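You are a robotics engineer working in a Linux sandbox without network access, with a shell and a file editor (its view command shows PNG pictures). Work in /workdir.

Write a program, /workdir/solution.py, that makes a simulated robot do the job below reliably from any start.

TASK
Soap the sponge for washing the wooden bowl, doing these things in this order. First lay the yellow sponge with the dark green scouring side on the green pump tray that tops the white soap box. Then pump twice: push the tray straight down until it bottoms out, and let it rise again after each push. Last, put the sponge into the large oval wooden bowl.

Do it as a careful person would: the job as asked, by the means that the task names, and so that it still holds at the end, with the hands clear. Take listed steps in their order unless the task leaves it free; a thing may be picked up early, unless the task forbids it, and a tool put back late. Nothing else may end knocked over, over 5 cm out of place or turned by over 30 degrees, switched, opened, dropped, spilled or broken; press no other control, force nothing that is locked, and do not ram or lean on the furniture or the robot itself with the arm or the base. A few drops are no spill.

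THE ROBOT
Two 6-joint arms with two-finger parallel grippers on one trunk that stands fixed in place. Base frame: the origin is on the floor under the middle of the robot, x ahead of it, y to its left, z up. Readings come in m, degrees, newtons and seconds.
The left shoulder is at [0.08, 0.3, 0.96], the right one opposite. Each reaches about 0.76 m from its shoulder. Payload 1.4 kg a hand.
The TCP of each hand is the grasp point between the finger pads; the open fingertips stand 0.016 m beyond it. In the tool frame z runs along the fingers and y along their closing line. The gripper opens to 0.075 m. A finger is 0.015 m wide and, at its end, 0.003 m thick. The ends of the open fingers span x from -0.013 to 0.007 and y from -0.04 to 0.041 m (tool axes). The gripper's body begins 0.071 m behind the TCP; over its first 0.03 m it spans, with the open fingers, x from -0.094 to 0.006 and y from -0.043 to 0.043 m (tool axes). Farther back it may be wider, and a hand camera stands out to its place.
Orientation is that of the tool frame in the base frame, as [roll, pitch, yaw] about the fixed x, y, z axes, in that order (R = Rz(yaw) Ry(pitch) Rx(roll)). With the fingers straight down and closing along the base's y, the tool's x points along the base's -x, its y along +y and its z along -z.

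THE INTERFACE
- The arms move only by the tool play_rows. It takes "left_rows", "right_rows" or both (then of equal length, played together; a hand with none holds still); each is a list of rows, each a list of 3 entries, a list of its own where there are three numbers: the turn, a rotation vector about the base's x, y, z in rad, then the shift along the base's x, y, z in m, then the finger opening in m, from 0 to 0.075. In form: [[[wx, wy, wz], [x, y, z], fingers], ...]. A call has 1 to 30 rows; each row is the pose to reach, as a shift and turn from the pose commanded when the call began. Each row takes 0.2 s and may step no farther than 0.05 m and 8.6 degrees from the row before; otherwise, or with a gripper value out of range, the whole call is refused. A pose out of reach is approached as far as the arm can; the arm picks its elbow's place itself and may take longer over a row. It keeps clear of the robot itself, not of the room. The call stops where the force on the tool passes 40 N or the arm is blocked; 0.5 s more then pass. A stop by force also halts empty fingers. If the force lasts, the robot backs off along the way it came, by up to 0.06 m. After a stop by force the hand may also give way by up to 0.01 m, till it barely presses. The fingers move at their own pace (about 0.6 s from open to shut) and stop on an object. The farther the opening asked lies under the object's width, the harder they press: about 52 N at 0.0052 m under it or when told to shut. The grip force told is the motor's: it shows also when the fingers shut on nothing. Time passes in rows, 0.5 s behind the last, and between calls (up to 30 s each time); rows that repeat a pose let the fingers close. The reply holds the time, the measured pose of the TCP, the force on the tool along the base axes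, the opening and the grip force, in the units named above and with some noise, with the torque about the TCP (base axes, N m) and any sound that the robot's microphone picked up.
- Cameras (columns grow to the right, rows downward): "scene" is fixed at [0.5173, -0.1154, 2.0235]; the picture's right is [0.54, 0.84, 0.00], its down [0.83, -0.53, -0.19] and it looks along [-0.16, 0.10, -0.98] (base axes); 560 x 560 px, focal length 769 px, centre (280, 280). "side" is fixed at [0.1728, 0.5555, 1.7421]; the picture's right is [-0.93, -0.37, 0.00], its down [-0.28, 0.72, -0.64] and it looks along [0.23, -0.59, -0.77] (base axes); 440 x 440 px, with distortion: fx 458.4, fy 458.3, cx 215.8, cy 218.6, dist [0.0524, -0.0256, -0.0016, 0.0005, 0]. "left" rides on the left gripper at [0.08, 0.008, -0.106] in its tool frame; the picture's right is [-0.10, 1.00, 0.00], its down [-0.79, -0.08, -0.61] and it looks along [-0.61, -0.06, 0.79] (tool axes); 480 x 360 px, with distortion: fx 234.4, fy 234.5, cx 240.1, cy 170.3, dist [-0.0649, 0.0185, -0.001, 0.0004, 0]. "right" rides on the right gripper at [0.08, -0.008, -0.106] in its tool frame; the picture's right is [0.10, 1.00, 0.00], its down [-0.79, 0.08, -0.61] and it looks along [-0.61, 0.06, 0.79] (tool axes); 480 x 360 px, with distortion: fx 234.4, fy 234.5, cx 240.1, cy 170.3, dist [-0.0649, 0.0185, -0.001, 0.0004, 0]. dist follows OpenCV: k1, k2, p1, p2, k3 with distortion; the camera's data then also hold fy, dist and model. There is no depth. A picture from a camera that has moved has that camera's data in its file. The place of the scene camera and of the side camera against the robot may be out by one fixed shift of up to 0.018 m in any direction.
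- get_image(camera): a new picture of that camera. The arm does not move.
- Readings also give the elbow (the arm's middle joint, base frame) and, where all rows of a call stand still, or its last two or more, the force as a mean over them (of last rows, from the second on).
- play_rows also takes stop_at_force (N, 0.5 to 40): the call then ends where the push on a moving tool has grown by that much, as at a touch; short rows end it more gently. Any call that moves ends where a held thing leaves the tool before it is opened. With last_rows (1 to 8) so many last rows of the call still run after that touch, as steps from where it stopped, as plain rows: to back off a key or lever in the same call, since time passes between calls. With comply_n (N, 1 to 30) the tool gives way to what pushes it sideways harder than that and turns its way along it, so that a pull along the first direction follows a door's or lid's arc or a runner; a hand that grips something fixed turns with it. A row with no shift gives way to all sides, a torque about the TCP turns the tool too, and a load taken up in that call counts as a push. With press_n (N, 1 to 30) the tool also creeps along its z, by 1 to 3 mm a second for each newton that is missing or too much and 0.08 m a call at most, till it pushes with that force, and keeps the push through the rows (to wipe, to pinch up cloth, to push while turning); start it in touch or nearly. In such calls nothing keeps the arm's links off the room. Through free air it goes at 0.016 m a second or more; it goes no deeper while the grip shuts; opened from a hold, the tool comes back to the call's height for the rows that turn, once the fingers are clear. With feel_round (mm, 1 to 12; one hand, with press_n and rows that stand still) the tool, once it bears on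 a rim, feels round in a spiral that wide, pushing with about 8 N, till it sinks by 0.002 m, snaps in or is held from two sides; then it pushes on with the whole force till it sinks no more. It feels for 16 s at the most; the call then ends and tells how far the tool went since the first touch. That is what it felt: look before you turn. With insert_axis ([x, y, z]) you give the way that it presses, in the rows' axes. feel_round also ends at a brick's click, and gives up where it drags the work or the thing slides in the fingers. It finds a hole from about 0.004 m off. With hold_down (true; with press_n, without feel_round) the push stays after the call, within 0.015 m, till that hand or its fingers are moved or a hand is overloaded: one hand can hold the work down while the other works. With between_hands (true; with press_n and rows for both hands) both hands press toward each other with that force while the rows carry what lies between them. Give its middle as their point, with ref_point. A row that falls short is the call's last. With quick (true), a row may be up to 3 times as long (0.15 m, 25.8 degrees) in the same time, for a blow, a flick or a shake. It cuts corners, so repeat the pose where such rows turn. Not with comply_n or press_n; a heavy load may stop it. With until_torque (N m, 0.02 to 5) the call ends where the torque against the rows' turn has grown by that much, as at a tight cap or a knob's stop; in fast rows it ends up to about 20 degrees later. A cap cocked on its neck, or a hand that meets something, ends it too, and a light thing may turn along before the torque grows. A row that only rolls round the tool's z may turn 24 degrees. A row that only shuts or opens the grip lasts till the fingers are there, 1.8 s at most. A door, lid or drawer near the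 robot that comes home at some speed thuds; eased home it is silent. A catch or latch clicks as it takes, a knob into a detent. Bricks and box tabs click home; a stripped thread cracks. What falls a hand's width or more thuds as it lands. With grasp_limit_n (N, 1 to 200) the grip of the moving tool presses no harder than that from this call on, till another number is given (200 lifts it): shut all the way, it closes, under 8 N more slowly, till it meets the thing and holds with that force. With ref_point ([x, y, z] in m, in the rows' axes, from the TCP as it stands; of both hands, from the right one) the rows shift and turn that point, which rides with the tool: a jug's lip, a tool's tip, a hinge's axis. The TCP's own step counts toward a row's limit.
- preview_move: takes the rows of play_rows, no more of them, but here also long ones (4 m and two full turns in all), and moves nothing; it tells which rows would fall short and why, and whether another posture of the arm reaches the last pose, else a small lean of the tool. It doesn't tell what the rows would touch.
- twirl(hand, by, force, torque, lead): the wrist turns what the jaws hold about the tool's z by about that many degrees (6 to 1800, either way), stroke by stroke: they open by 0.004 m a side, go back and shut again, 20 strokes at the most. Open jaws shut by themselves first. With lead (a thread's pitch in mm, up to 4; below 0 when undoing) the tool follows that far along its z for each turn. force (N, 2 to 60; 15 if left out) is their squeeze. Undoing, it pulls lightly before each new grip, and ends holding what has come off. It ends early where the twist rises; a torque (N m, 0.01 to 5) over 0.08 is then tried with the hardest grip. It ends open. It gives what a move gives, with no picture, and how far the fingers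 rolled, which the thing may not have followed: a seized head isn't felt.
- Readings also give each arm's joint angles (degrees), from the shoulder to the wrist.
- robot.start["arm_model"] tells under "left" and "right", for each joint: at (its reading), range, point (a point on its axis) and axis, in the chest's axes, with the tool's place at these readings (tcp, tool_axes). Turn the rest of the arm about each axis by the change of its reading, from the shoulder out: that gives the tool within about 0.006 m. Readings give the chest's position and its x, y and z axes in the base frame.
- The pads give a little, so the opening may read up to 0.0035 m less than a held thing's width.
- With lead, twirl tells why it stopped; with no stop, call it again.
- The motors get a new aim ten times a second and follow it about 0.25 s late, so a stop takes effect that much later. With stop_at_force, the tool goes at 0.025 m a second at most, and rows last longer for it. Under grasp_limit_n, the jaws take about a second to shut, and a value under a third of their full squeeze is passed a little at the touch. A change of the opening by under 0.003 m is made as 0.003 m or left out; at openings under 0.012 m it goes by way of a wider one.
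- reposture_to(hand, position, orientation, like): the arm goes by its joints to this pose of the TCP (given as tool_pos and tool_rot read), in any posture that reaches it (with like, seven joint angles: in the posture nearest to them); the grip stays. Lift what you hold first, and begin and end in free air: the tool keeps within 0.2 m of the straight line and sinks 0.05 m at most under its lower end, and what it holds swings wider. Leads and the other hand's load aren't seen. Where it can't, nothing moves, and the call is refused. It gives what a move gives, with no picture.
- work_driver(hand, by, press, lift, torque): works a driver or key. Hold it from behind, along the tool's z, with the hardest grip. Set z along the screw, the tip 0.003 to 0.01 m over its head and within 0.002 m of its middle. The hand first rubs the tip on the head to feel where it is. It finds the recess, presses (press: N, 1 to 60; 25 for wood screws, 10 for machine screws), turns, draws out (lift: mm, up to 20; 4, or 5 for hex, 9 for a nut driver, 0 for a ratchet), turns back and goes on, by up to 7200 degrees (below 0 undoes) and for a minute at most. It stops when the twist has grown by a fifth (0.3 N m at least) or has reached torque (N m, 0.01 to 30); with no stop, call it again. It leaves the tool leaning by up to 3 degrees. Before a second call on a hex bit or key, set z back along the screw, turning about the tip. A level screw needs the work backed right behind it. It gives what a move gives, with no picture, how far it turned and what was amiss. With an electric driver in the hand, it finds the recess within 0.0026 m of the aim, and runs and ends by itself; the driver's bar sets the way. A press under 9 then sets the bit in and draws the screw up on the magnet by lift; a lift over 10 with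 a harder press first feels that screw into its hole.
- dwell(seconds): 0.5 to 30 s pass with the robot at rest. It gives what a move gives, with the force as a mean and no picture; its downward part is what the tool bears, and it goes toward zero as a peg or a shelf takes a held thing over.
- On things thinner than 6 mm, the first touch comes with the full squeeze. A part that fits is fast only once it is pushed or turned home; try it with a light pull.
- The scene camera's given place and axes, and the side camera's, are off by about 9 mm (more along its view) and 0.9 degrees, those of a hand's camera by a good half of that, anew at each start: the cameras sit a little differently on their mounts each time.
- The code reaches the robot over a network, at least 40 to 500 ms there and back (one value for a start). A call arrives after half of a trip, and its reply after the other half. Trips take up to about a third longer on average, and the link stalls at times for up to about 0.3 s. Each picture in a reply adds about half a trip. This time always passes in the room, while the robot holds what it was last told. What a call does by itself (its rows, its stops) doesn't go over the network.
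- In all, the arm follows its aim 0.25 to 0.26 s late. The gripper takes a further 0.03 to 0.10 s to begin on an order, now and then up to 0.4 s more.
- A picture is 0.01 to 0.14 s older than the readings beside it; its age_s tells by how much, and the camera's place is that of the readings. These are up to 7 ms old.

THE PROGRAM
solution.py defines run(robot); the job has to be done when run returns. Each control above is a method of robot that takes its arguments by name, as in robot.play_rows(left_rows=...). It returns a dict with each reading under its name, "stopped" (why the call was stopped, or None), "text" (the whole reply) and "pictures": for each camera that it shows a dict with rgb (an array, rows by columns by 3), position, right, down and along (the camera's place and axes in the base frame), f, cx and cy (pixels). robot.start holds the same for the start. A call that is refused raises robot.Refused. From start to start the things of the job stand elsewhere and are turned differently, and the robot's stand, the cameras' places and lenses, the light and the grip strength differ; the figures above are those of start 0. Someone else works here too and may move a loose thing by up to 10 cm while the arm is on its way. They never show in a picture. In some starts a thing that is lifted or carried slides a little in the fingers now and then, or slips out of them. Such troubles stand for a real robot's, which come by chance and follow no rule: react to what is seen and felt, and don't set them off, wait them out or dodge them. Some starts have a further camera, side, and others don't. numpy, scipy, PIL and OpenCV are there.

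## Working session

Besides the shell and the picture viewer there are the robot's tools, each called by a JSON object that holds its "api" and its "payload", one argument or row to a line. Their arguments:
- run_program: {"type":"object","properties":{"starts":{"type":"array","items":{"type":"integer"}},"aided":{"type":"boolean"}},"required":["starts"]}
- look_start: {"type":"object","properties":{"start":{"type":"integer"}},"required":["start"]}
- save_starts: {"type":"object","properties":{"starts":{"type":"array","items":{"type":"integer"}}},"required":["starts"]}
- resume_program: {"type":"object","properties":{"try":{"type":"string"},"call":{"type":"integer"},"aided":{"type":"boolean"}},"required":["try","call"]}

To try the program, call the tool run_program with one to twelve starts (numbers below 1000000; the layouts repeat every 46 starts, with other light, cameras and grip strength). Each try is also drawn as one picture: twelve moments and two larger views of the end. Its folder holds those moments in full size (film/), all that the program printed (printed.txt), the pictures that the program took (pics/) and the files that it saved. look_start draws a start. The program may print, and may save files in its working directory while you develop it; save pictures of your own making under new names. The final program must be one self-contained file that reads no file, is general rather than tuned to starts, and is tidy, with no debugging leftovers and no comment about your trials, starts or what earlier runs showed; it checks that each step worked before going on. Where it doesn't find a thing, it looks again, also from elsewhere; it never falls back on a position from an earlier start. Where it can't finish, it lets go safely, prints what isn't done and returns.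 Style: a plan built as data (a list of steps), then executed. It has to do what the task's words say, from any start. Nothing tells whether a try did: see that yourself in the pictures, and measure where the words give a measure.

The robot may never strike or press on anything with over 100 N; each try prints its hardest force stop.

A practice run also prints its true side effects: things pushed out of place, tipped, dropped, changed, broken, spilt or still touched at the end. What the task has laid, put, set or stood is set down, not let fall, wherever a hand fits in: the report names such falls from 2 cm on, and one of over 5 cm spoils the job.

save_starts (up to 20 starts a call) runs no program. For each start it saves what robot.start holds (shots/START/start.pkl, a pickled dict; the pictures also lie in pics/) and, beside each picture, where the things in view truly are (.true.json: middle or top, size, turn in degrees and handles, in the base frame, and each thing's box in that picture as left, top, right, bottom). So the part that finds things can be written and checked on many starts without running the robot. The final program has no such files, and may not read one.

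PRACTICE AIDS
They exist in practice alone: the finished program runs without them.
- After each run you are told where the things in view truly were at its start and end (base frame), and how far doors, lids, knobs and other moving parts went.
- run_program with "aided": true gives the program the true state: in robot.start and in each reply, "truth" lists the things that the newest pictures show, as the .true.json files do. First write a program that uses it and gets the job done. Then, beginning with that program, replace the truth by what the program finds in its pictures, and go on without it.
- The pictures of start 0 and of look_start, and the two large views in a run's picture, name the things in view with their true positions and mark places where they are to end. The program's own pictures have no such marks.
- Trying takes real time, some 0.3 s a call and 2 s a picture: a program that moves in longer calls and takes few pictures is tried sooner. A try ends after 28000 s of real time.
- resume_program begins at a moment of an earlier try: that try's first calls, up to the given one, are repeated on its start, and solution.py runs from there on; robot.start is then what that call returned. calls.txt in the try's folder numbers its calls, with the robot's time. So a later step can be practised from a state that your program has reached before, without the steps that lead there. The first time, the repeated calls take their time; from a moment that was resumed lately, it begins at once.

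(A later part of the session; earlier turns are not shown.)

```bash
cd /workdir && cat k_job.py devlog.py
```

```text
# ---------------------------------------------------------------- the job
PARKED = np.radians([0, -38, 110, 85, 0, 0])
LOOKOUTS = [([0.24, 0.21, 1.18], -25, 37), ([0.32, 0.15, 1.22], -20, 15), ([0.36, 0.27, 1.24], -5, 35)]
RELAY_COST = 7.0
BOTTOM_DEPTH = 0.026  # the tray's stroke, and as much again twice over for the give of the sponge


class Job:
    def __init__(self, robot):
        link, self.room = Link(robot), Room()
        self.arms = {hand: Arm(link, self.room, hand) for hand in HANDS}
        self.eyes = Eyes(link, self.arms, self.room)
        self.oriented = self.in_bowl = False
        self.strokes = 0

    @property
    def carrier(self):
        return next((arm for arm in self.arms.values() if arm.held is not None), None)

    def park(self, arm):
        if np.abs(arm.joints - PARKED).max() > 0.15:
            arm.go(PARKED)

    def travel(self, arm, tool, gap=None):
        self.park(self.arms[HANDS[arm.hand == "left"]])
        arm.go(self.room.joints_for(arm.hand, tool)[0], gap)

    def look_from(self, arm, near, points, reach, steep=0.6):
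        self.travel(arm, vantage(self.room, arm.hand, near, arm.held, self.eyes.mount[arm.hand], points, reach, steep))

    def rise(self, arm):
        tool = arm.tool
        if tool.pos[2] < WORKTOP + 0.09 and (self.room.bowl is None or bowl_reach(self.room.bowl.local(tool.pos)) > 1):
            arm.line(tool.shifted(UP * max(WORKTOP + 0.06 - tool.pos[2], 0.04)), 0.02)

    # -- handling the sponge
    def aim(self, arm, grasp):
        """Lead the open fingertips to either side of the sponge; tells whether it lies where the grasp was chosen for."""
        room, expected, drift = self.room, self.room.sponge, np.zeros(3)
        self.travel(arm, over(expected, grasp, HOVER), OPEN)
        for look in range(6):
            self.eyes.close_up("sponge", arm.hand)
            if np.linalg.norm(room.sponge.pos - expected.pos) > 0.035 or angle_between(room.sponge.rot, expected.rot) > 0.3:
                return False
            poised, across = over(room.sponge.shifted(drift), grasp, 0.036), room.sponge.rot[:, 1]
            off = np.abs((arm.tool.pos - poised.pos) @ room.sponge.rot)
            print("  off", (off * 1000).round(), np.degrees(angle_between(arm.tool.rot, poised.rot)).round()) #DBG
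            if np.all(off < [0.01, 0.003 + 0.0005 * look, 0.01]) and angle_between(arm.tool.rot, poised.rot) < 0.06 + 0.015 * look:
                arm.move(over(room.sponge.shifted(drift), grasp, 0.02), 0.004)
                shift = self.eyes.glance("sponge", arm.hand)
                if shift is not None:
                    drift = across * (across @ shift)
                    poised = over(room.sponge.shifted(drift), grasp, 0.036)
                    print("  lateral %.1f" % (1000 * across @ (arm.tool.pos - poised.pos))) #DBG
                    if abs(across @ (arm.tool.pos - poised.pos)) < 0.003 + 0.0003 * look:
                        break
            arm.move(poised)
        room.sponge = room.sponge.shifted(drift)
        return True

    def pick(self, arm, grasp):
        """The sponge bulges when it is pinched, so it is lifted off before the full squeeze."""
        if not self.aim(arm, grasp):
            return False
        arm.move(self.room.sponge @ grasp, 0.003)
        arm.link.robot.before(arm, self.room.sponge @ grasp) #DBG
        arm.grip(TOUCH)
        held = arm.tool.inverted() @ self.room.sponge
        arm.link.robot.before(arm, self.room.sponge @ grasp) #DBG
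        arm.line(arm.tool.shifted(0.014 * UP))
        arm.grip(PINCH)
        if arm.holding() and arm["grip_force"] < 6:
            arm.link.robot.before(arm, self.room.sponge @ grasp) #DBG
            arm.grip(PINCH - 0.008)
        arm.held = Pose(held.pos * [1, 0, 1], held.rot)
        arm.link.robot.hold("gripped", arm) #DBG
        arm.check(None)
        arm.line(arm.tool.shifted(0.03 * UP))
        arm.check(None)
        arm.link.robot.hold("lifted", arm) #DBG
        return True

    def lower(self, arm, seat):
        grasp = arm.held.inverted()
        self.travel(arm, over(seat, grasp, 0.035))
        arm.move((seat @ grasp).shifted(0.007 * UP), 0.003)

    def release(self, arm):
        arm.link.robot.hold("release", arm) #DBG
        arm.held = None
        arm.grip(OPEN)

    def leave(self, arm, seat):
        self.release(arm)
        self.room.sponge = seat
        arm.line(arm.tool.shifted(HOVER * way_out(arm.tool, seat)))
        self.eyes.close_up("sponge", arm.hand)

    def set_down(self, arm, seat):
        self.lower(arm, seat)
        self.leave(arm, seat)

    def fetch(self, goal):
        """Take the sponge with a grasp that suits the goal's costs, by way of a place on the worktop if need be."""
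        room = self.room
        for _ in range(6):
            start = {hand: access(room, hand, room.sponge) + GRASP_COST for hand in HANDS}
            direct = {hand: start[hand] + goal[hand] for hand in HANDS}
            seats = worktop_seats(room)
            there = {hand: access(room, hand, seats) for hand in HANDS}
            onward = np.min([np.min(there[hand] + GRASP_COST + goal[hand], 1) for hand in HANDS], 0)
            relay = {hand: start[hand] + there[hand] + onward[:, None] + RELAY_COST for hand in HANDS}
            taker, helper = (min(HANDS, key=lambda hand: cost[hand].min(initial=np.inf)) for cost in (direct, relay))
            print("fetch", taker, direct[taker].min().round(1), np.degrees(np.arccos(-GRASPS.rot[direct[taker].argmin(), 2, 2])).round(), GRASPS.pos[direct[taker].argmin(), 0], "relay", helper, relay[helper].min(initial=np.inf).round(1)) #DBG
            if relay[helper].min(initial=np.inf) < direct[taker].min():
                seat, grasp = np.unravel_index(relay[helper].argmin(), relay[helper].shape)
                if self.pick(self.arms[helper], GRASPS[grasp]):
                    self.set_down(self.arms[helper], seats[seat])
            elif np.isinf(direct[taker].min()):
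                self.draw_nearer()
            elif self.pick(self.arms[taker], GRASPS[direct[taker].argmin()]):
                return self.arms[taker]
        raise Setback("no grasp on the sponge was found")

    def draw_nearer(self):
        """Hook the fingertips behind a sponge that no hand can take as it lies, and pull it over the worktop."""
        room = self.room
        cost, hand, hook, pull = min((sweep(room, hand, quarter) for hand in HANDS for quarter in range(4)), key=lambda option: option[0])
        print("sweep", cost, hand, pull, np.degrees(np.arccos(-(room.sponge @ hook).rot[2, 2]))) #DBG
        if np.isinf(cost):
            raise Setback("the sponge lies out of reach")
        arm, expected = self.arms[hand], room.sponge
        self.travel(arm, (expected @ hook).shifted(HOVER * UP + 0.5 * pull), SHUT)
        self.eyes.close_up("sponge", hand)
        if np.linalg.norm(room.sponge.pos - expected.pos) < 0.035:
            tool = room.sponge @ hook
            arm.move(tool.shifted(0.026 * UP), 0.004)
            arm.move(tool, 0.003)
            arm.link.robot.get_image(camera=hand) #DBG
            arm.move(tool.shifted(pull), 0.01)
            arm.link.robot.get_image(camera=hand) #DBG
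            room.sponge = room.sponge.shifted(0.9 * pull)
            arm.line(arm.tool.shifted(HOVER * UP))
            self.eyes.close_up("sponge", hand)

    def bowl_goal(self):
        return {hand: bowl_release(self.room, hand, HOLDS)[1][HOLD_OF] for hand in HANDS}

    # -- the steps
    def find_things(self):
        room, carrier = self.room, self.carrier
        missing = ["box", "bowl"] + ["sponge"] * (carrier is None)
        for place, heading, tilt in LOOKOUTS:
            for arm in [carrier] if carrier else sorted(self.arms.values(), key=lambda a: -a.tool.pos[0]):
                side = SIDE[arm.hand]
                lookout = Pose(np.array(place) * [1, side, 1], tool_axes(np.radians(heading) * side, np.radians(tilt)))
                if carrier:
                    lookout.pos = np.array([max(place[0], room.front + 0.03), place[1] * side - 0.08, place[2] - 0.08])
                self.rise(arm)
                arm.go(room.joints_for(arm.hand, lookout)[0], None if carrier else OPEN)
            missing = self.eyes.survey(missing)
            if not missing:
                self.oriented = True
                return
        raise Setback("not to be seen: the " + " and the ".join(missing))

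    def lay_on_tray(self):
        room = self.room
        seats, askew = tray_seats(room)
        goal = self.bowl_goal()
        onward = np.min([access(room, hand, seats) + GRASP_COST + goal[hand] for hand in HANDS], (0, 2))
        askew = askew + np.minimum(onward - min(onward.min(), 99), RELAY_COST)
        arm = self.carrier or self.fetch({hand: np.min(access(room, hand, seats) + askew[:, None], 0) for hand in HANDS})

        def best_seat():
            seats = tray_seats(room)[0]
            cost = access(room, arm.hand, seats, arm.held.inverted()[None])[:, 0] + askew
            print("seat", cost.argmin(), cost.min().round(1)) #DBG
            if np.isinf(cost.min()):
                self.put_aside(arm)
                raise Setback("the tray cannot be reached with this grasp")
            return seats[cost.argmin()]

        for look in range(3):
            self.look_from(arm, best_seat() @ arm.held.inverted(), room.box.carry(SHAPES["tray"][::3]), 0.08)
            arm.link.robot.hold("vantage", arm) #DBG
            confirmed = self.eyes.close_up("box", arm.hand) < 0.015 and look > 0
            seat = best_seat()
            self.lower(arm, seat)
            if confirmed or self.eyes.glance("box", arm.hand) is not None:
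                return self.leave(arm, seat)
            arm.check(arm.line(arm.tool.shifted(0.04 * UP)))

    def put_aside(self, arm):
        seats = worktop_seats(self.room)
        cost = access(self.room, arm.hand, seats, arm.held.inverted()[None])[:, 0]
        cost += 10 * np.linalg.norm(seats.pos - arm.tool.pos, axis=1)
        if np.isfinite(cost.min(initial=np.inf)):
            self.set_down(arm, seats[cost.argmin()])

    def pump(self):
        room = self.room
        if self.carrier or not room.sponge_on_tray():
            return self.lay_on_tray()
        self.strokes *= self.eyes.soaped
        expected = room.sponge
        _, hand, tool = min((press(room, hand, self.arms[hand].tool) for hand in HANDS), key=lambda option: option[0])
        arm = self.arms[hand]
        aside = 0.04 * UP + 0.015 * level_unit((tool @ self.eyes.mount[hand]).pos - tool.pos)
        self.travel(arm, tool.shifted(aside), SHUT)
        self.eyes.close_up("sponge", hand)
        if not room.sponge_on_tray():
            raise Setback("the sponge or the soap box has been moved")
        tool = tool.shifted(room.sponge.pos - expected.pos)
        arm.move(tool.shifted(0.012 * UP), 0.003)
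        arm.play(arm.reading[None], rest=2)
        idle = arm["wrist_force"][2]
        stopped = arm.line(tool.shifted(-0.032 * UP), 0.008, rest=3)
        for _ in range(8):
            depth, force = tool.pos[2] - arm.tool.pos[2], arm["wrist_force"][2] - idle
            print("  push %s tilt %.0f: %.1f mm %.1f N" % (hand, np.degrees(np.arccos(-tool.rot[2, 2])), depth * 1000, force), arm.link.robot.tray()) #DBG
            if stopped or depth > BOTTOM_DEPTH or (force > 10 and depth > 0.012):
                break
            stopped = arm.line(Pose(tool.pos * [1, 1, 0] + (arm.tool.pos[2] - 0.012) * UP, tool.rot), 0.006, rest=3)
        self.strokes += depth > 0.012
        arm.line(arm.tool.shifted(0.04 * UP))
        arm.move(tool.shifted(aside), 0.008)
        if self.eyes.close_up("sponge", hand) > 0.03:
            self.strokes -= depth > 0.012

    def near_rim(self, arm):
        """The point of the bowl's rim that faces an arm, and the level direction from the arm to the bowl."""
        bowl = self.room.bowl
        out = level_unit(bowl.pos - arm_base(arm.hand))
        return bowl.pos - out / bowl_reach(out @ bowl.rot) + BOWL[2] * UP, out

    def put_in_bowl(self):
        room = self.room
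        if not self.carrier and bowl_reach(room.bowl.local(room.sponge.pos)) < 0.9:
            self.in_bowl = True
            return
        arm = self.carrier or self.fetch(self.bowl_goal())
        for look in range(3):
            rim, out = self.near_rim(arm)
            facing = Pose(rim - 0.12 * out, tool_axes(heading_of(out), np.radians(30)))
            self.look_from(arm, facing, room.bowl.carry(SHAPES["bowl"][::5]), 0.1)
            arm.link.robot.hold("vantage", arm) #DBG
            confirmed = self.eyes.close_up("bowl", arm.hand, *self.eyes.fixed) < 0.025 and look > 0
            tools, cost = bowl_release(room, arm.hand, arm.held[None], breed=60)
            print("bowl", cost.round(1), "drop %.0f" % (1000 * bowl_drop(room.bowl.inverted() @ tools[0] @ arm.held)), np.degrees(room.joints_for(arm.hand, tools[0])[0]).round()) #DBG
            if np.isinf(cost[0]):
                self.put_aside(arm)
                raise Setback("the bowl cannot be reached with this grasp")
            way_back = arm.joints
            self.travel(arm, tools[0])
            arm.settle(tools[0], 0.003)
            if confirmed or self.eyes.bowl_has_stayed():
                break
        else:
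            raise Setback("the bowl does not stay where it is")
        room.sponge = arm.tool @ arm.held
        self.release(arm)
        arm.line(arm.tool.shifted(-0.05 * arm.tool.rot[:, 2]))
        arm.go(way_back)
        sideways = Pose(rim + 0.05 * UP, tool_axes(heading_of(out), 1.0, 0.0, np.pi / 2 * SIDE[arm.hand]))
        self.look_from(arm, sideways, room.sponge.carry(SHAPES["sponge"][::20]), 0.08, steep=0.95)
        self.in_bowl = self.eyes.sees_sponge_in_bowl(arm.hand)
        if not self.in_bowl:
            raise Setback("the sponge is not to be seen in the bowl")

    def clear_hands(self):
        for arm in sorted(self.arms.values(), key=lambda a: -a.tool.pos[0]):
            self.rise(arm)
            self.park(arm)

    def hands_clear(self):
        return all(np.abs(arm.joints - PARKED).max() <= 0.15 for arm in self.arms.values())

    # -- running the plan
    def carry_out(self, name, act, done):
        for _ in range(8):
            try:
                if not self.oriented:
                    self.find_things()
                if not done(self):
                    act(self)
            except Setback as setback:
                print(f"{name}: {setback}")
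                self.oriented = False
            if self.oriented and done(self):
                return True
        return False

    def give_up(self):
        """Set the sponge down if it is in a hand, and take the hands away."""
        for action in (lambda: self.carrier and self.put_aside(self.carrier), self.clear_hands):
            try:
                action()
            except Setback as setback:
                print(setback)


PLAN = [
    ("find the sponge, the soap box and the bowl", Job.find_things, lambda job: job.oriented),
    ("lay the sponge on the tray", Job.lay_on_tray, lambda job: not job.carrier and job.room.sponge_on_tray()),
    ("pump the first time", Job.pump, lambda job: job.strokes >= 1 and job.eyes.soaped),
    ("pump the second time", Job.pump, lambda job: job.strokes >= 2),
    ("put the sponge into the bowl", Job.put_in_bowl, lambda job: job.in_bowl),
    ("take the hands clear", Job.clear_hands, Job.hands_clear),
]


def run(robot):
    job = Job(robot)
    for number, step in enumerate(PLAN):
        robot.mark(step[0]) #DBG
        if not job.carry_out(*step):
            job.give_up()
            print("Not done: " + "; ".join(name for name, _, _ in PLAN[number:]))
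            return
    print("Done: the sponge is soaped and lies in the bowl.")


import pickle, traceback
np.set_printoptions(precision=3, suppress=True, linewidth=200)
_print=print;TRACE=[]
def print(*a):
    line=' '.join(map(str,a));TRACE.append(line)
    if __name__=='__main__' or (': ' in line and not line.startswith(' ')): _print(line)
class Logged:
    def __init__(s,robot):
        s._r=robot;s.start=robot.start;s.Refused=robot.Refused;s.log=[('start',{},robot.start)];s.T={};s.note(robot.start);s.n=0
    def note(s,rep):
        for t in rep.get('truth',[]): s.T[t['name']]=t
    def __getattr__(s,name):
        f=getattr(s._r,name)
        def call(**k):
            rep=f(**k);s.log.append((name,k,rep));s.note(rep);s.n+=1;return rep
        return call
    def mark(s,*a): s.log.append(('mark',a,{}));print('==',len(s.log)-1,'#%d'%s.n,*a)
    def save(s):
        pickle.dump(s.log,open('log.pkl','wb'));open('trace.txt','w').write('\n'.join(TRACE)+'\n')
        tr=[t['now'] for _,_,r in s.log for t in r.get('truth',[]) if t['name']=='soap caddy tray'];peaks=[];m=0
        for v in tr+[0]:
            if v>0.0015: m=max(m,v)
            elif m: peaks.append(round(m*1000,1));m=0
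        if tr: _print('tray peaks',peaks)
    def before(s,arm,goal):
        t=s.true('sponge')
        print('  %d before g%.1f off %s'%(len(s.log),arm['grip_force'],((arm.tool.pos-goal.pos)@t.rot*1000).round(1) if t else ''),t and t.pos)
    def tray(s): return s.T.get('soap caddy tray',{}).get('now')
    def true(s,name):
        T=s.T
        if name=='sponge':
            if 'sponge' not in T: return None
            c=np.array(T['sponge']['corners']);e=c[1]-c[0];f=c[2]-c[1];e=e if np.linalg.norm(e[:2])>np.linalg.norm(f[:2]) else f
            return Pose(np.array(T['sponge']['centre']),turn(2,np.arctan2(e[1],e[0])))
        t=T.get('washing-up soap caddy' if name=='box' else 'wooden dough bowl')
        return t and Pose(np.array(t['centre'][:2]+[t['foot_top_z'][0]]),turn(2,np.radians(t['yaw'])))
    def saw(s,eyes,groups,views,found=()):
        o='  %d saw'%(len(s.log)-1);rec={}
        for n,g in groups.items():
            p=getattr(eyes.room,n);t=s.true(n)
            o+=' %s %s'%(n,'/'.join('%.2f'%x.merit for x in g))
            o+=' d%s %.0f°'%(((p.pos-t.pos)*1000).round().astype(int),(np.degrees(p.yaw-t.yaw)+90)%180-90) if t else ' %s %.0f°'%(p.pos,np.degrees(p.yaw))
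            rec[n]=[(next(c for c,v in views.items() if v is x.view),x.merit,x.view.project(x.view.rim((x.skew@x.pose).carry(SHAPES[x.shape]))[0])) for x in g]
        hs=[h for h in HANDS if h in views]
        if len(hs)==1 and groups:
            m=eyes.room.misread[hs[0]];w=np.degrees(Rotation.from_matrix(m.rot).as_rotvec())
            o+=' mis z%.0f %s'%(m.pos[2]*1000,w.round().astype(int));rec['mis']=(hs[0],m.pos,w,eyes.arms[hs[0]].joints,{n:(getattr(eyes.room,n).pos,s.true(n) and s.true(n).pos) for n in groups})
        if not groups: o+=' NONE '+' '.join('%.2f'%x.merit for x in found[:5])
        print(o+(' S' if eyes.soaped else ''));s.log.append(('saw',rec,{}))
    def glanced(s,eyes,hand,thing,view,shift,fit):
        p=(view.tool@eyes.arms[hand].tool.inverted()@getattr(eyes.room,thing)).shifted(shift)
        print('  %d glance %s %.2f %s'%(len(s.log)-1,thing,fit,(shift@getattr(eyes.room,thing).rot*1000).round().astype(int)))
        s.log.append(('saw',{thing:[(hand,fit,view.project(view.rim(p.carry(SHAPES[SHOWN_BY[thing][-1]]))[0]))]},{}))
    def hold(s,what,arm):
        t=s.true('sponge');o='  %d %s %s g%.1f %.0fmm'%(len(s.log),what,arm.hand[0],arm['grip_force'],1000*arm['finger_gap'])
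        if t: o+=' true-believed %s top %.0f at %s'%(((t.pos-(arm.tool@arm.held).pos)*1000).round().astype(int),1000*(s.T['sponge']['top_z']-t.pos[2]),t.pos)
        print(o);s.get_image(camera=arm.hand)
_run=run
def run(robot):
    robot=Logged(robot)
    try: _run(robot)
    finally:
        robot.save()
```

```bash
cd /workdir && cat k_view.py k_see.py
```

```text
# ---------------------------------------------------------------- pictures
def spin_of(vec):
    return Rotation.from_rotvec(vec).as_matrix()


def hull_order(pixels):
    return cv2.convexHull(pixels.astype(np.float32), returnPoints=False)[:, 0]


def outside_by(corners, pixels):
    """Signed distance of pixels from the convex hull of the corners."""
    ring = corners[hull_order(corners)]
    edges = np.roll(ring, -1, 0) - ring
    normals = edges[:, ::-1] * [1, -1] / np.maximum(np.linalg.norm(edges, axis=1, keepdims=True), 1e-9)
    return (pixels @ normals.T - np.sum(ring * normals, 1)).max(1)


def camera_pose(picture):
    u, _, vt = np.linalg.svd(np.array([picture["right"], picture["down"], picture["along"]], float))
    return Pose(np.array(picture["position"], float), (u @ vt).T)


class View:
    """A picture with its camera. Pixels are 'flat' once the lens distortion is taken out."""

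    def __init__(self, picture, camera, tool=None):
        self.pos, self.axes = camera.pos, camera.rot.T
        self.focal = np.array([picture["f"], picture.get("fy", picture["f"])], float)
        self.centre = np.array([picture["cx"], picture["cy"]], float)
        self.dist = np.array(picture.get("dist", np.zeros(5)), float)
        self.rgb = cv2.GaussianBlur(np.asarray(picture["rgb"], np.float32) / 255, (0, 0), 0.8)
        self.hue, self.sat, self.val = np.moveaxis(cv2.cvtColor(self.rgb, cv2.COLOR_RGB2HSV), -1, 0)
        self.white = max(np.percentile(self.val, 92), 0.5)
        self.hidden = np.zeros(self.val.shape, bool)
        self.carried = np.zeros(self.val.shape, bool)
        self.tool = tool
        self.pivot = self.pos if tool is None else tool.pos
        self.doubt = np.repeat([0.007, 0.011] if tool is None else [0.007, 0.05], 3)

    def skew(self, error):
        """What a pose error of the camera, in units of its doubt, does to the world that it sees."""
        shift, rot = error[:3] * self.doubt[:3], spin_of(error[3:] * self.doubt[3:])
        return Pose(self.pivot - rot @ self.pivot + shift, rot)

    def depth(self, points):
        return (points - self.pos) @ self.axes[2]

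    def project_flat(self, points):
        local = (points - self.pos) @ self.axes.T
        return local[..., :2] / np.maximum(local[..., 2:], 0.02) * self.focal + self.centre

    def project(self, points):
        x, y = np.moveaxis(np.clip((self.project_flat(points) - self.centre) / self.focal, -1.6, 1.6), -1, 0)
        k1, k2, p1, p2, k3 = self.dist
        r2 = x * x + y * y
        gain = 1 + r2 * (k1 + r2 * (k2 + r2 * k3))
        bent = [x * gain + 2 * p1 * x * y + p2 * (r2 + 2 * x * x), y * gain + p1 * (r2 + 2 * y * y) + 2 * p2 * x * y]
        return np.stack(bent, -1) * self.focal + self.centre

    def flatten(self, pixels):
        matrix = np.array([[self.focal[0], 0, self.centre[0]], [0, self.focal[1], self.centre[1]], [0, 0, 1]])
        pixels = np.asarray(pixels, float).reshape(-1, 1, 2)
        return cv2.undistortPoints(pixels, matrix, self.dist, P=matrix).reshape(-1, 2)

    def on_level(self, pixels, height, near=None):
        """Where the rays through these pixels meet a level plane; rays that only graze it end beside the point near."""
        xy = (self.flatten(pixels) - self.centre) / self.focal
        rays = np.column_stack([xy, np.ones(len(xy))]) @ self.axes
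        rays /= np.linalg.norm(rays, axis=1, keepdims=True)
        fall, pull = np.minimum(rays[:, 2], -0.05), 0.0 if near is None else 0.03
        beside = 0.0 if near is None else rays @ (near - self.pos)
        return self.pos + rays * (((height - self.pos[2]) * fall + pull * beside) / (fall ** 2 + pull))[:, None]

    def ahead(self):
        """For each pixel, how far ahead of the robot it lies at the height of the bowl's rim."""
        rows, columns = np.indices(self.val.shape).reshape(2, -1)
        return self.on_level(np.column_stack([columns, rows]), WORKTOP + BOWL[2])[:, 0].reshape(self.val.shape)

    def mint(self):
        """How much each pixel looks like the soaped sponge, which is a paler and lighter green than the tray."""
        red, green = self.rgb[..., 0], self.rgb[..., 1]
        greenness = np.interp(self.hue, [65, 90, 155, 180], [0, 1, 1, 0]) * np.interp(self.sat, [0.08, 0.18], [0, 1])
        return (greenness * np.interp(red / (green + 1e-3), [0.35, 0.75], [0, 1]) * np.sqrt(red / self.white)).astype(np.float32)

    def sample(self, image, pixels):
        pixels = np.asarray(pixels, np.float32)
        return cv2.remap(image, pixels[..., 0], pixels[..., 1], cv2.INTER_LINEAR, borderMode=cv2.BORDER_REPLICATE)

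    def rim(self, points, count=100):
        """Points spread evenly along the outline that a convex body shows, and their outward normals in the picture."""
        ring = points[hull_order(self.project_flat(points))]
        ring = np.vstack([ring, ring[:1]])
        run = np.append(0, np.cumsum(np.linalg.norm(np.diff(self.project_flat(ring), axis=0), axis=1)))
        rim = np.column_stack([np.interp(np.arange(count) * run[-1] / count, run, axis) for axis in ring.T])
        along = np.roll(self.project(rim), -1, 0) - np.roll(self.project(rim), 1, 0)
        return rim, along[:, ::-1] * [1, -1] / np.maximum(np.linalg.norm(along, axis=1, keepdims=True), 1e-9)

    def silhouette(self, points):
        mask = np.zeros(self.val.shape, np.uint8)
        cv2.fillPoly(mask, [np.round(self.project(self.rim(points)[0]) * 8).astype(np.int32)], 1, shift=3)
        return mask > 0

    def covered_by(self, centres, radii):
        mask = np.zeros(self.val.shape, np.uint8)
        for pixel, radius, depth in zip(self.project(centres), radii, self.depth(centres)):
            if depth > 1.2 * radius:
                cv2.circle(mask, np.round(pixel).astype(int).tolist(), int(self.focal[0] * radius / depth), 1, -1)
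        return mask > 0

    def outline(self, blob, hidden, most=120):
        """Flat pixels on a convex blob's edge, without dents, the picture's border and what borders on hidden pixels."""
        contours = cv2.findContours(blob.astype(np.uint8), cv2.RETR_EXTERNAL, cv2.CHAIN_APPROX_NONE)[0]
        contour = np.vstack([c[:, 0] for c in contours]).astype(float)
        along = np.roll(contour, -4, 0) - np.roll(contour, 4, 0)
        normal = along[:, ::-1] * [-1, 1] / np.maximum(np.linalg.norm(along, axis=1, keepdims=True), 1e-9)
        steps = np.arange(-2.5, 3.1, 0.5)
        colours = self.sample(self.rgb, contour[:, None] + normal[:, None] * steps[:, None])
        slope = np.linalg.norm(np.diff(colours, axis=1), axis=2) ** 3 + 1e-12
        edge = contour + normal * (slope @ (steps[:-1] + 0.25) / slope.sum(1))[:, None]
        keep = np.all((contour > 2) & (contour < np.array(blob.shape[::-1]) - 3), 1)
        keep &= outside_by(contour, contour) > -2.5
        keep &= self.sample(hidden.astype(np.float32), (contour + 4 * normal)[None])[0] < 0.5
        edge = edge[keep]
        return self.flatten(edge[:: max(1, len(edge) // most)]) if len(edge) else edge

    def coloured(self, hue_from, hue_to, sat, val):
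        return (self.hue > hue_from) & (self.hue < hue_to) & (self.sat > sat) & (self.val > val * self.white)


MOUNT_SHIFTS = np.column_stack(grid(*[np.arange(-0.015, 0.0151, 0.00125)] * 3))


def fingertip_fit(view):
    """How well each shift of a hand camera on its mount lays the open fingertips on edges in its picture."""
    light = np.sqrt(view.val)
    score = np.zeros(len(MOUNT_SHIFTS))
    for side in (-1, 1):
        ends = [(x, side * (OPEN / 2 + 0.0005 + y), z) for z, xs, thick in FINGER_END for x in xs for y in (0, thick)]
        rim, normal = view.rim(view.tool.carry(np.array(ends)), 60)
        tip = view.tool.local(rim)[:, 2] > -0.012
        pixels = view.project(rim[tip] - (MOUNT_SHIFTS @ view.tool.rot.T)[:, None])
        step = view.sample(light, pixels + 1.5 * normal[tip]) - view.sample(light, pixels - 1.5 * normal[tip])
        score += np.clip(step, -0.05, 0.3).mean(1)
    return score


# ---------------------------------------------------------------- finding things
def slab(size, middle=0.0):
    """Points on a block with rounded edges."""
    round_, up = grid(np.radians([0, 45, 90]), np.radians([0, 45, 90]))
    radii = np.array([0.005, 0.005, 0.002])
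    corner = size / 2 - radii + radii * np.column_stack([np.cos(up) * np.cos(round_), np.cos(up) * np.sin(round_), np.sin(up)])
    signs = np.column_stack(grid([-1, 1], [-1, 1], [-1, 1]))
    return np.unique((signs[:, None] * corner).reshape(-1, 3).round(6), axis=0) + middle * UP


def bowl_shell():
    ring, angle = grid(np.arange(len(BOWL_OUTSIDE[0])), np.radians(np.arange(0, 360, 10)))
    reach, height = np.array(BOWL_OUTSIDE)[:, ring]
    return np.column_stack([reach * BOWL[0] / 2 * np.cos(angle), reach * BOWL[1] / 2 * np.sin(angle), height])


SHAPES = {"pad": slab(SPONGE * [1, 1, 0.25], SPONGE[2] * 0.375), "sponge": slab(SPONGE),
          "tray": slab(TRAY, BOX[2] - TRAY[2] / 2), "bowl": bowl_shell()}
STANDING = np.array([0.08, 0.08, 0.002, 0.015, 0.015, 1.0])
SHOWN_BY = {"sponge": ("pad", "sponge"), "box": ("tray",), "bowl": ("bowl",)}


def masks(view, shape, soaped):
    """Masks, by several thresholds, in one of which the shape should stand out. Soap turns the sponge pale green."""
    green = view.coloured(70, 175, 0.15, 0.08)
    red = view.rgb[..., 0] / view.white
    if shape == "bowl":
        return [view.coloured(26, *limits) for limits in ((44, 0.6, 0.4), (42, 0.5, 0.5), (39, 0.42, 0.6), (39, 0.66, 0.55))]
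    if shape == "tray":
        return [green & (red > level) for level in (0.17, 0.26, 0.34)]
    if soaped:
        pale = view.rgb[..., 0] / (view.rgb[..., 1] + 1e-3)
        return [green & (pale > level) & (red > 0.17) for level in (0.45, 0.56, 0.6, 0.64, 0.68, 0.72)] * (shape == "sponge")
    pads = [green & (red < level) for level in (0.2, 0.28, 0.4, 0.6)]
    return pads if shape == "pad" else [pad | view.coloured(40, 100, sat, 0.2) for pad, sat in zip(pads, (0.45, 0.55, 0.5, 0.45))]


def opened(mask, width):
    return cv2.morphologyEx(mask.astype(np.uint8), cv2.MORPH_OPEN, np.ones((width, width), np.uint8))


def blobs(view, shape, soaped, rest, near):
    """Patches of the shape's colour over the worktop that have about its size; a carried sponge does not part them."""
    found = []
    size = np.ptp(SHAPES[shape], axis=0)
    for mask in masks(view, shape, soaped):
        mask = opened(mask & ~view.carried, 3 if view.tool is None else 5)
        _, parts, stats, _ = cv2.connectedComponentsWithStats(mask, connectivity=4)
        joined = cv2.connectedComponents(mask | view.carried, connectivity=4)[1]
        patches = [parts == label for label in np.flatnonzero(stats[:, cv2.CC_STAT_AREA] > 60)[1:]]
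        parted = [patch for patch in patches if joined[patch][0] in joined[view.carried][:1]]
        for blob in patches + [a | b for a, b in itertools.combinations(parted, 2)]:
            area = blob.sum()
            height = rest + SHAPES[shape][:, 2].mean()
            place = view.on_level(np.argwhere(blob).mean(0)[::-1], height, near and near.pos)[0]
            share = area * (view.depth(place) / view.focal[0]) ** 2 / (size[0] * size[1])
            if (0.04 < share < 3 and 0.2 < place[0] < 1.1 and -0.7 < place[1] < 0.6
                    and (near is None or np.linalg.norm((place - near.pos)[:2]) < 0.2)
                    and all(np.sum(blob ^ other) > 0.04 * area for other, _ in found)):
                found.append((blob, place))
    return found


@dataclass
class Sighting:
    view: View
    thing: str
    shape: str
    edge: np.ndarray
    pose: Pose = None
    skew: Pose = None
    merit: float = 0.0


def adjust(sightings, guesses, doubt=STANDING):
    """Poses of the things and skews of the views that best explain the outlines, and what is left unexplained."""
    views = list({id(s.view): s.view for s in sightings}.values())

    def unpack(x):
        x = x[len(sightings):].reshape(-1, 6)
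        poses = {name: Pose(guesses[name].pos + step[:3], spin_of(step[3:]) @ guesses[name].rot)
                 for name, step in zip(guesses, x * doubt)}
        return poses, {id(view): view.skew(error) for view, error in zip(views, x[len(guesses):])}

    def residuals(x, slack):
        poses, skews = unpack(x)
        parts = [x]
        for s, halo in zip(sightings, x):
            corners = s.view.project_flat((skews[id(s.view)] @ poses[s.thing]).carry(SHAPES[s.shape]))
            off = (outside_by(corners, s.edge) + 1.5 * halo) / (0.8 + 0.006 * np.ptp(s.edge, axis=0).max()) / slack
            parts.append(np.sign(off) * np.sqrt(np.log1p(off ** 2) * 60 / max(len(off), 60)))
        return np.concatenate(parts)

    x = np.zeros(len(sightings) + 6 * (len(guesses) + len(views)))
    for slack in (20, 5, 1):
        x = least_squares(residuals, x, args=(slack,), ftol=3e-3 if slack > 1 else 1e-3, xtol=1e-3, max_nfev=20).x
    return *unpack(x), np.sum(residuals(x, 1) ** 2)


def fit_outline(sighting, blob, hidden, guess, doubt):
    """The sighting with the pose that suits its outline best, and a merit from 0 to 1 for how well that explains the blob."""
    view = sighting.view
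    poses, skews, unexplained = adjust([sighting], {sighting.thing: guess}, doubt)
    fitted = replace(sighting, pose=poses[sighting.thing], skew=skews[id(view)])
    corners = (fitted.skew @ fitted.pose).carry(SHAPES[sighting.shape])
    whole = view.silhouette(corners)
    overlap = np.sum(blob & whole) / np.sum(blob | (whole & ~hidden))
    flat = view.project_flat(corners).astype(np.float32)
    share = min(np.sum(blob) / cv2.contourArea(flat[hull_order(flat)]), 1)
    fitted.merit = overlap ** 3 * share ** 0.5 * np.exp(-unexplained / 100)
    if sighting.shape == "bowl":
        fitted.merit *= min(np.median(view.val[blob]) / view.white / 0.75, 1) ** 3
    return fitted


def sightings_in(view, thing, stances, soaped=False, near=None, doubt=STANDING):
    """Every patch that may show the thing in one of the stances (poses over the origin), the most telling first."""
    found = []
    for stance, shape in [(stance, shape) for stance in stances for shape in SHOWN_BY[thing][-1 if stance.rot[2, 2] < 0.5 else 0:]]:
        for blob, place in blobs(view, shape, soaped, stance.pos[2], near):
            hidden = view.hidden & ~blob
            if shape == "tray":
                hidden |= view.coloured(40, 100, 0.5, 0.3)
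            if shape == "bowl" and view.tool is None:
                hidden |= view.ahead > view.ahead[blob].max() - 0.012
            sighting = Sighting(view, thing, shape, view.outline(blob, hidden))
            if len(sighting.edge) < 25:
                continue
            guesses = [Pose(place * [1, 1, 0], turn(2, yaw)) @ stance for yaw in np.radians(np.arange(0, 180, 15))]
            misses = [np.abs(outside_by(view.project_flat(g.carry(SHAPES[shape])), sighting.edge)).mean() for g in guesses]
            for guess in [guesses[np.argmin(misses)]] + [near] * (near is not None):
                fitted = fit_outline(sighting, blob, hidden, guess, doubt)
                if near is not None:
                    moved = np.linalg.norm((fitted.pose.pos - near.pos)[:2])
                    fitted.merit *= (0.8 + 0.2 * np.exp(-(moved / 0.01) ** 2)) * (1 - 0.4 * np.sin(fitted.pose.yaw - near.yaw) ** 2)
                found.append(fitted)
    return sorted(found, key=lambda s: -s.merit)


def contrast(view, likeness, pixels, across):
    """How clearly each of these outline pixels parts a thing's colours from others; NaN where it cannot be seen."""
    inside, outside = (view.sample(likeness, pixels + side * across) for side in (-1, 1))
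    seen = np.all((pixels > 0) & (pixels < view.val.shape[::-1]), -1)
    seen &= (view.sample(view.hidden.astype(np.float32), pixels + across) == 0) | ((inside > 0.3) & ~view.carried.any())
    return np.where(seen, np.clip((inside - outside) / 0.15, -1, 1) * np.minimum(inside / 0.45, 1), np.nan)


NUDGES = np.column_stack(grid(*[np.arange(-0.012, 0.0121, 0.0015)] * 3))


def nudge(view, shape, soaped, pose):
    """The small shift that lays the shape's outline best on the picture, and how well it then covers its colours."""
    likeness = view.mint if soaped and shape == "sponge" else np.mean(masks(view, shape, False), 0, dtype=np.float32)
    rim, normal = view.rim(pose.carry(SHAPES[shape]), 200)
    across = normal * np.minimum(0.003 * view.focal[0] / np.maximum(view.depth(rim), 0.02), 15)[:, None]
    seen = np.isfinite(contrast(view, likeness, view.project(rim)[None], across)[0]) & (view.depth(rim) > 0.02)
    if seen.sum() < 12:
        return np.zeros(3), 0.0
    fits = np.nan_to_num(contrast(view, likeness, view.project(rim[seen] + NUDGES[:, None]), across[seen]), nan=0.4).mean(1)
    weights = np.exp(fits / 0.03 - np.sum((NUDGES / 0.008) ** 2, 1))
    shift = weights @ NUDGES / weights.sum()
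    whole = view.silhouette(pose.shifted(shift).carry(SHAPES[shape])) & ~view.hidden
    parts = cv2.connectedComponents(opened((likeness > 0.3) & ~view.hidden, 5))[1]
    blob = np.isin(parts, parts[whole]) & (parts > 0)
    return shift, np.sum(blob & whole) / max(np.sum(blob | whole), 1)


def soaped_sponge_near(view, guess):
    """Thresholds hardly part the soaped sponge from the tray, so its outline is tried out round a guessed pose."""
    rng = np.random.default_rng(0)
    best = guess[None]
    for scale, reach, count in ((1.0, 4.5, 30000), (0.4, 3.5, 6000), (0.2, 2.5, 4000), (0.1, 2.5, 3000)):
        steps = rng.normal(0, scale, (count, 6)) * [0.012, 0.012, 0.01, 0.04, 0.04, 0.09]
        parents = best[np.arange(count) % len(best.pos)]
        trials = Pose(parents.pos + steps[:, :3], spin_of(steps[:, 3:]) @ parents.rot)
        rim, normal = view.rim(best[0].carry(SHAPES["sponge"]), 60)
        pixels = view.project(trials.carry(best[0].local(rim)))
        fits = np.nan_to_num(contrast(view, view.mint, pixels, reach * normal), nan=0.5).mean(1)
        best = trials[np.argsort(-fits)[:30]]
    blob = view.silhouette(best[0].carry(SHAPES["sponge"]))
    if fits.max() < 0.8 or blob.sum() < 500:
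        return []
    hidden = view.hidden & (view.mint < 0.3)
    sighting = Sighting(view, "sponge", "sponge", view.outline(blob, hidden))
    start = Pose(np.append(best.pos[0, :2], guess.pos[2]), turn(2, best[0].yaw - guess.yaw) @ guess.rot)
    return [replace(fit_outline(sighting, blob, hidden, start, STANDING), merit=fits.max() ** 4)] if len(sighting.edge) > 25 else []


def agreeing(sightings):
    """Of one thing's sightings, the set from different views that tells the most about one place."""
    def backing(anchor):
        best = {}
        for s in sightings:
            rays = np.array([anchor.pose.pos, (s.skew @ s.pose).pos]) - s.view.pos
            lengths = np.linalg.norm(rays, axis=1)
            apart = np.linalg.norm(rays[0] / lengths[0] - rays[1] / lengths[1])
            if (apart < 2.5 * s.view.doubt[3] + 0.05 / lengths[1] and abs(np.sin(s.pose.yaw - anchor.pose.yaw)) < 0.5
                    and abs(s.pose.pos[2] - anchor.pose.pos[2]) < 0.008):
                best.setdefault(id(s.view), s)
        return [anchor] + [s for key, s in best.items() if key != id(anchor.view)]

    def weight(group):
        mirrored = np.exp(-(max(-group[0].pose.pos[1] - 0.36, 0) / 0.1) ** 2)
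        return sum(s.merit ** 2 for s in group) * mirrored * (1.0 if group[0].view.tool is None else 0.8)

    sightings = sorted((s for s in sightings if s.merit > 0.2), key=lambda s: -s.merit)
    return max(map(backing, sightings), key=weight, default=[])


def front_edge(view, behind):
    """Where the bright worktop ends towards the robot, searched for from a line that is known to lie on it."""
    x = np.arange(behind + 0.03, 0.2, -0.005)
    points = np.column_stack(grid(x, np.linspace(-0.25, 0.15, 21), WORKTOP)).reshape(len(x), -1, 3)
    pixels = view.project(points)
    seen = np.all((pixels > 0) & (pixels < view.val.shape[::-1]), -1) & (view.sample(view.hidden.astype(np.float32), pixels) == 0)
    light = view.sample(view.val, pixels)
    bright = seen & (light > 0.6 * np.percentile(light[:6], 70))
    dark = np.sum(seen & ~bright, 1) > np.maximum(2 * bright.sum(1), 4)
    return x[dark.argmax()] if dark.any() else np.nan
```

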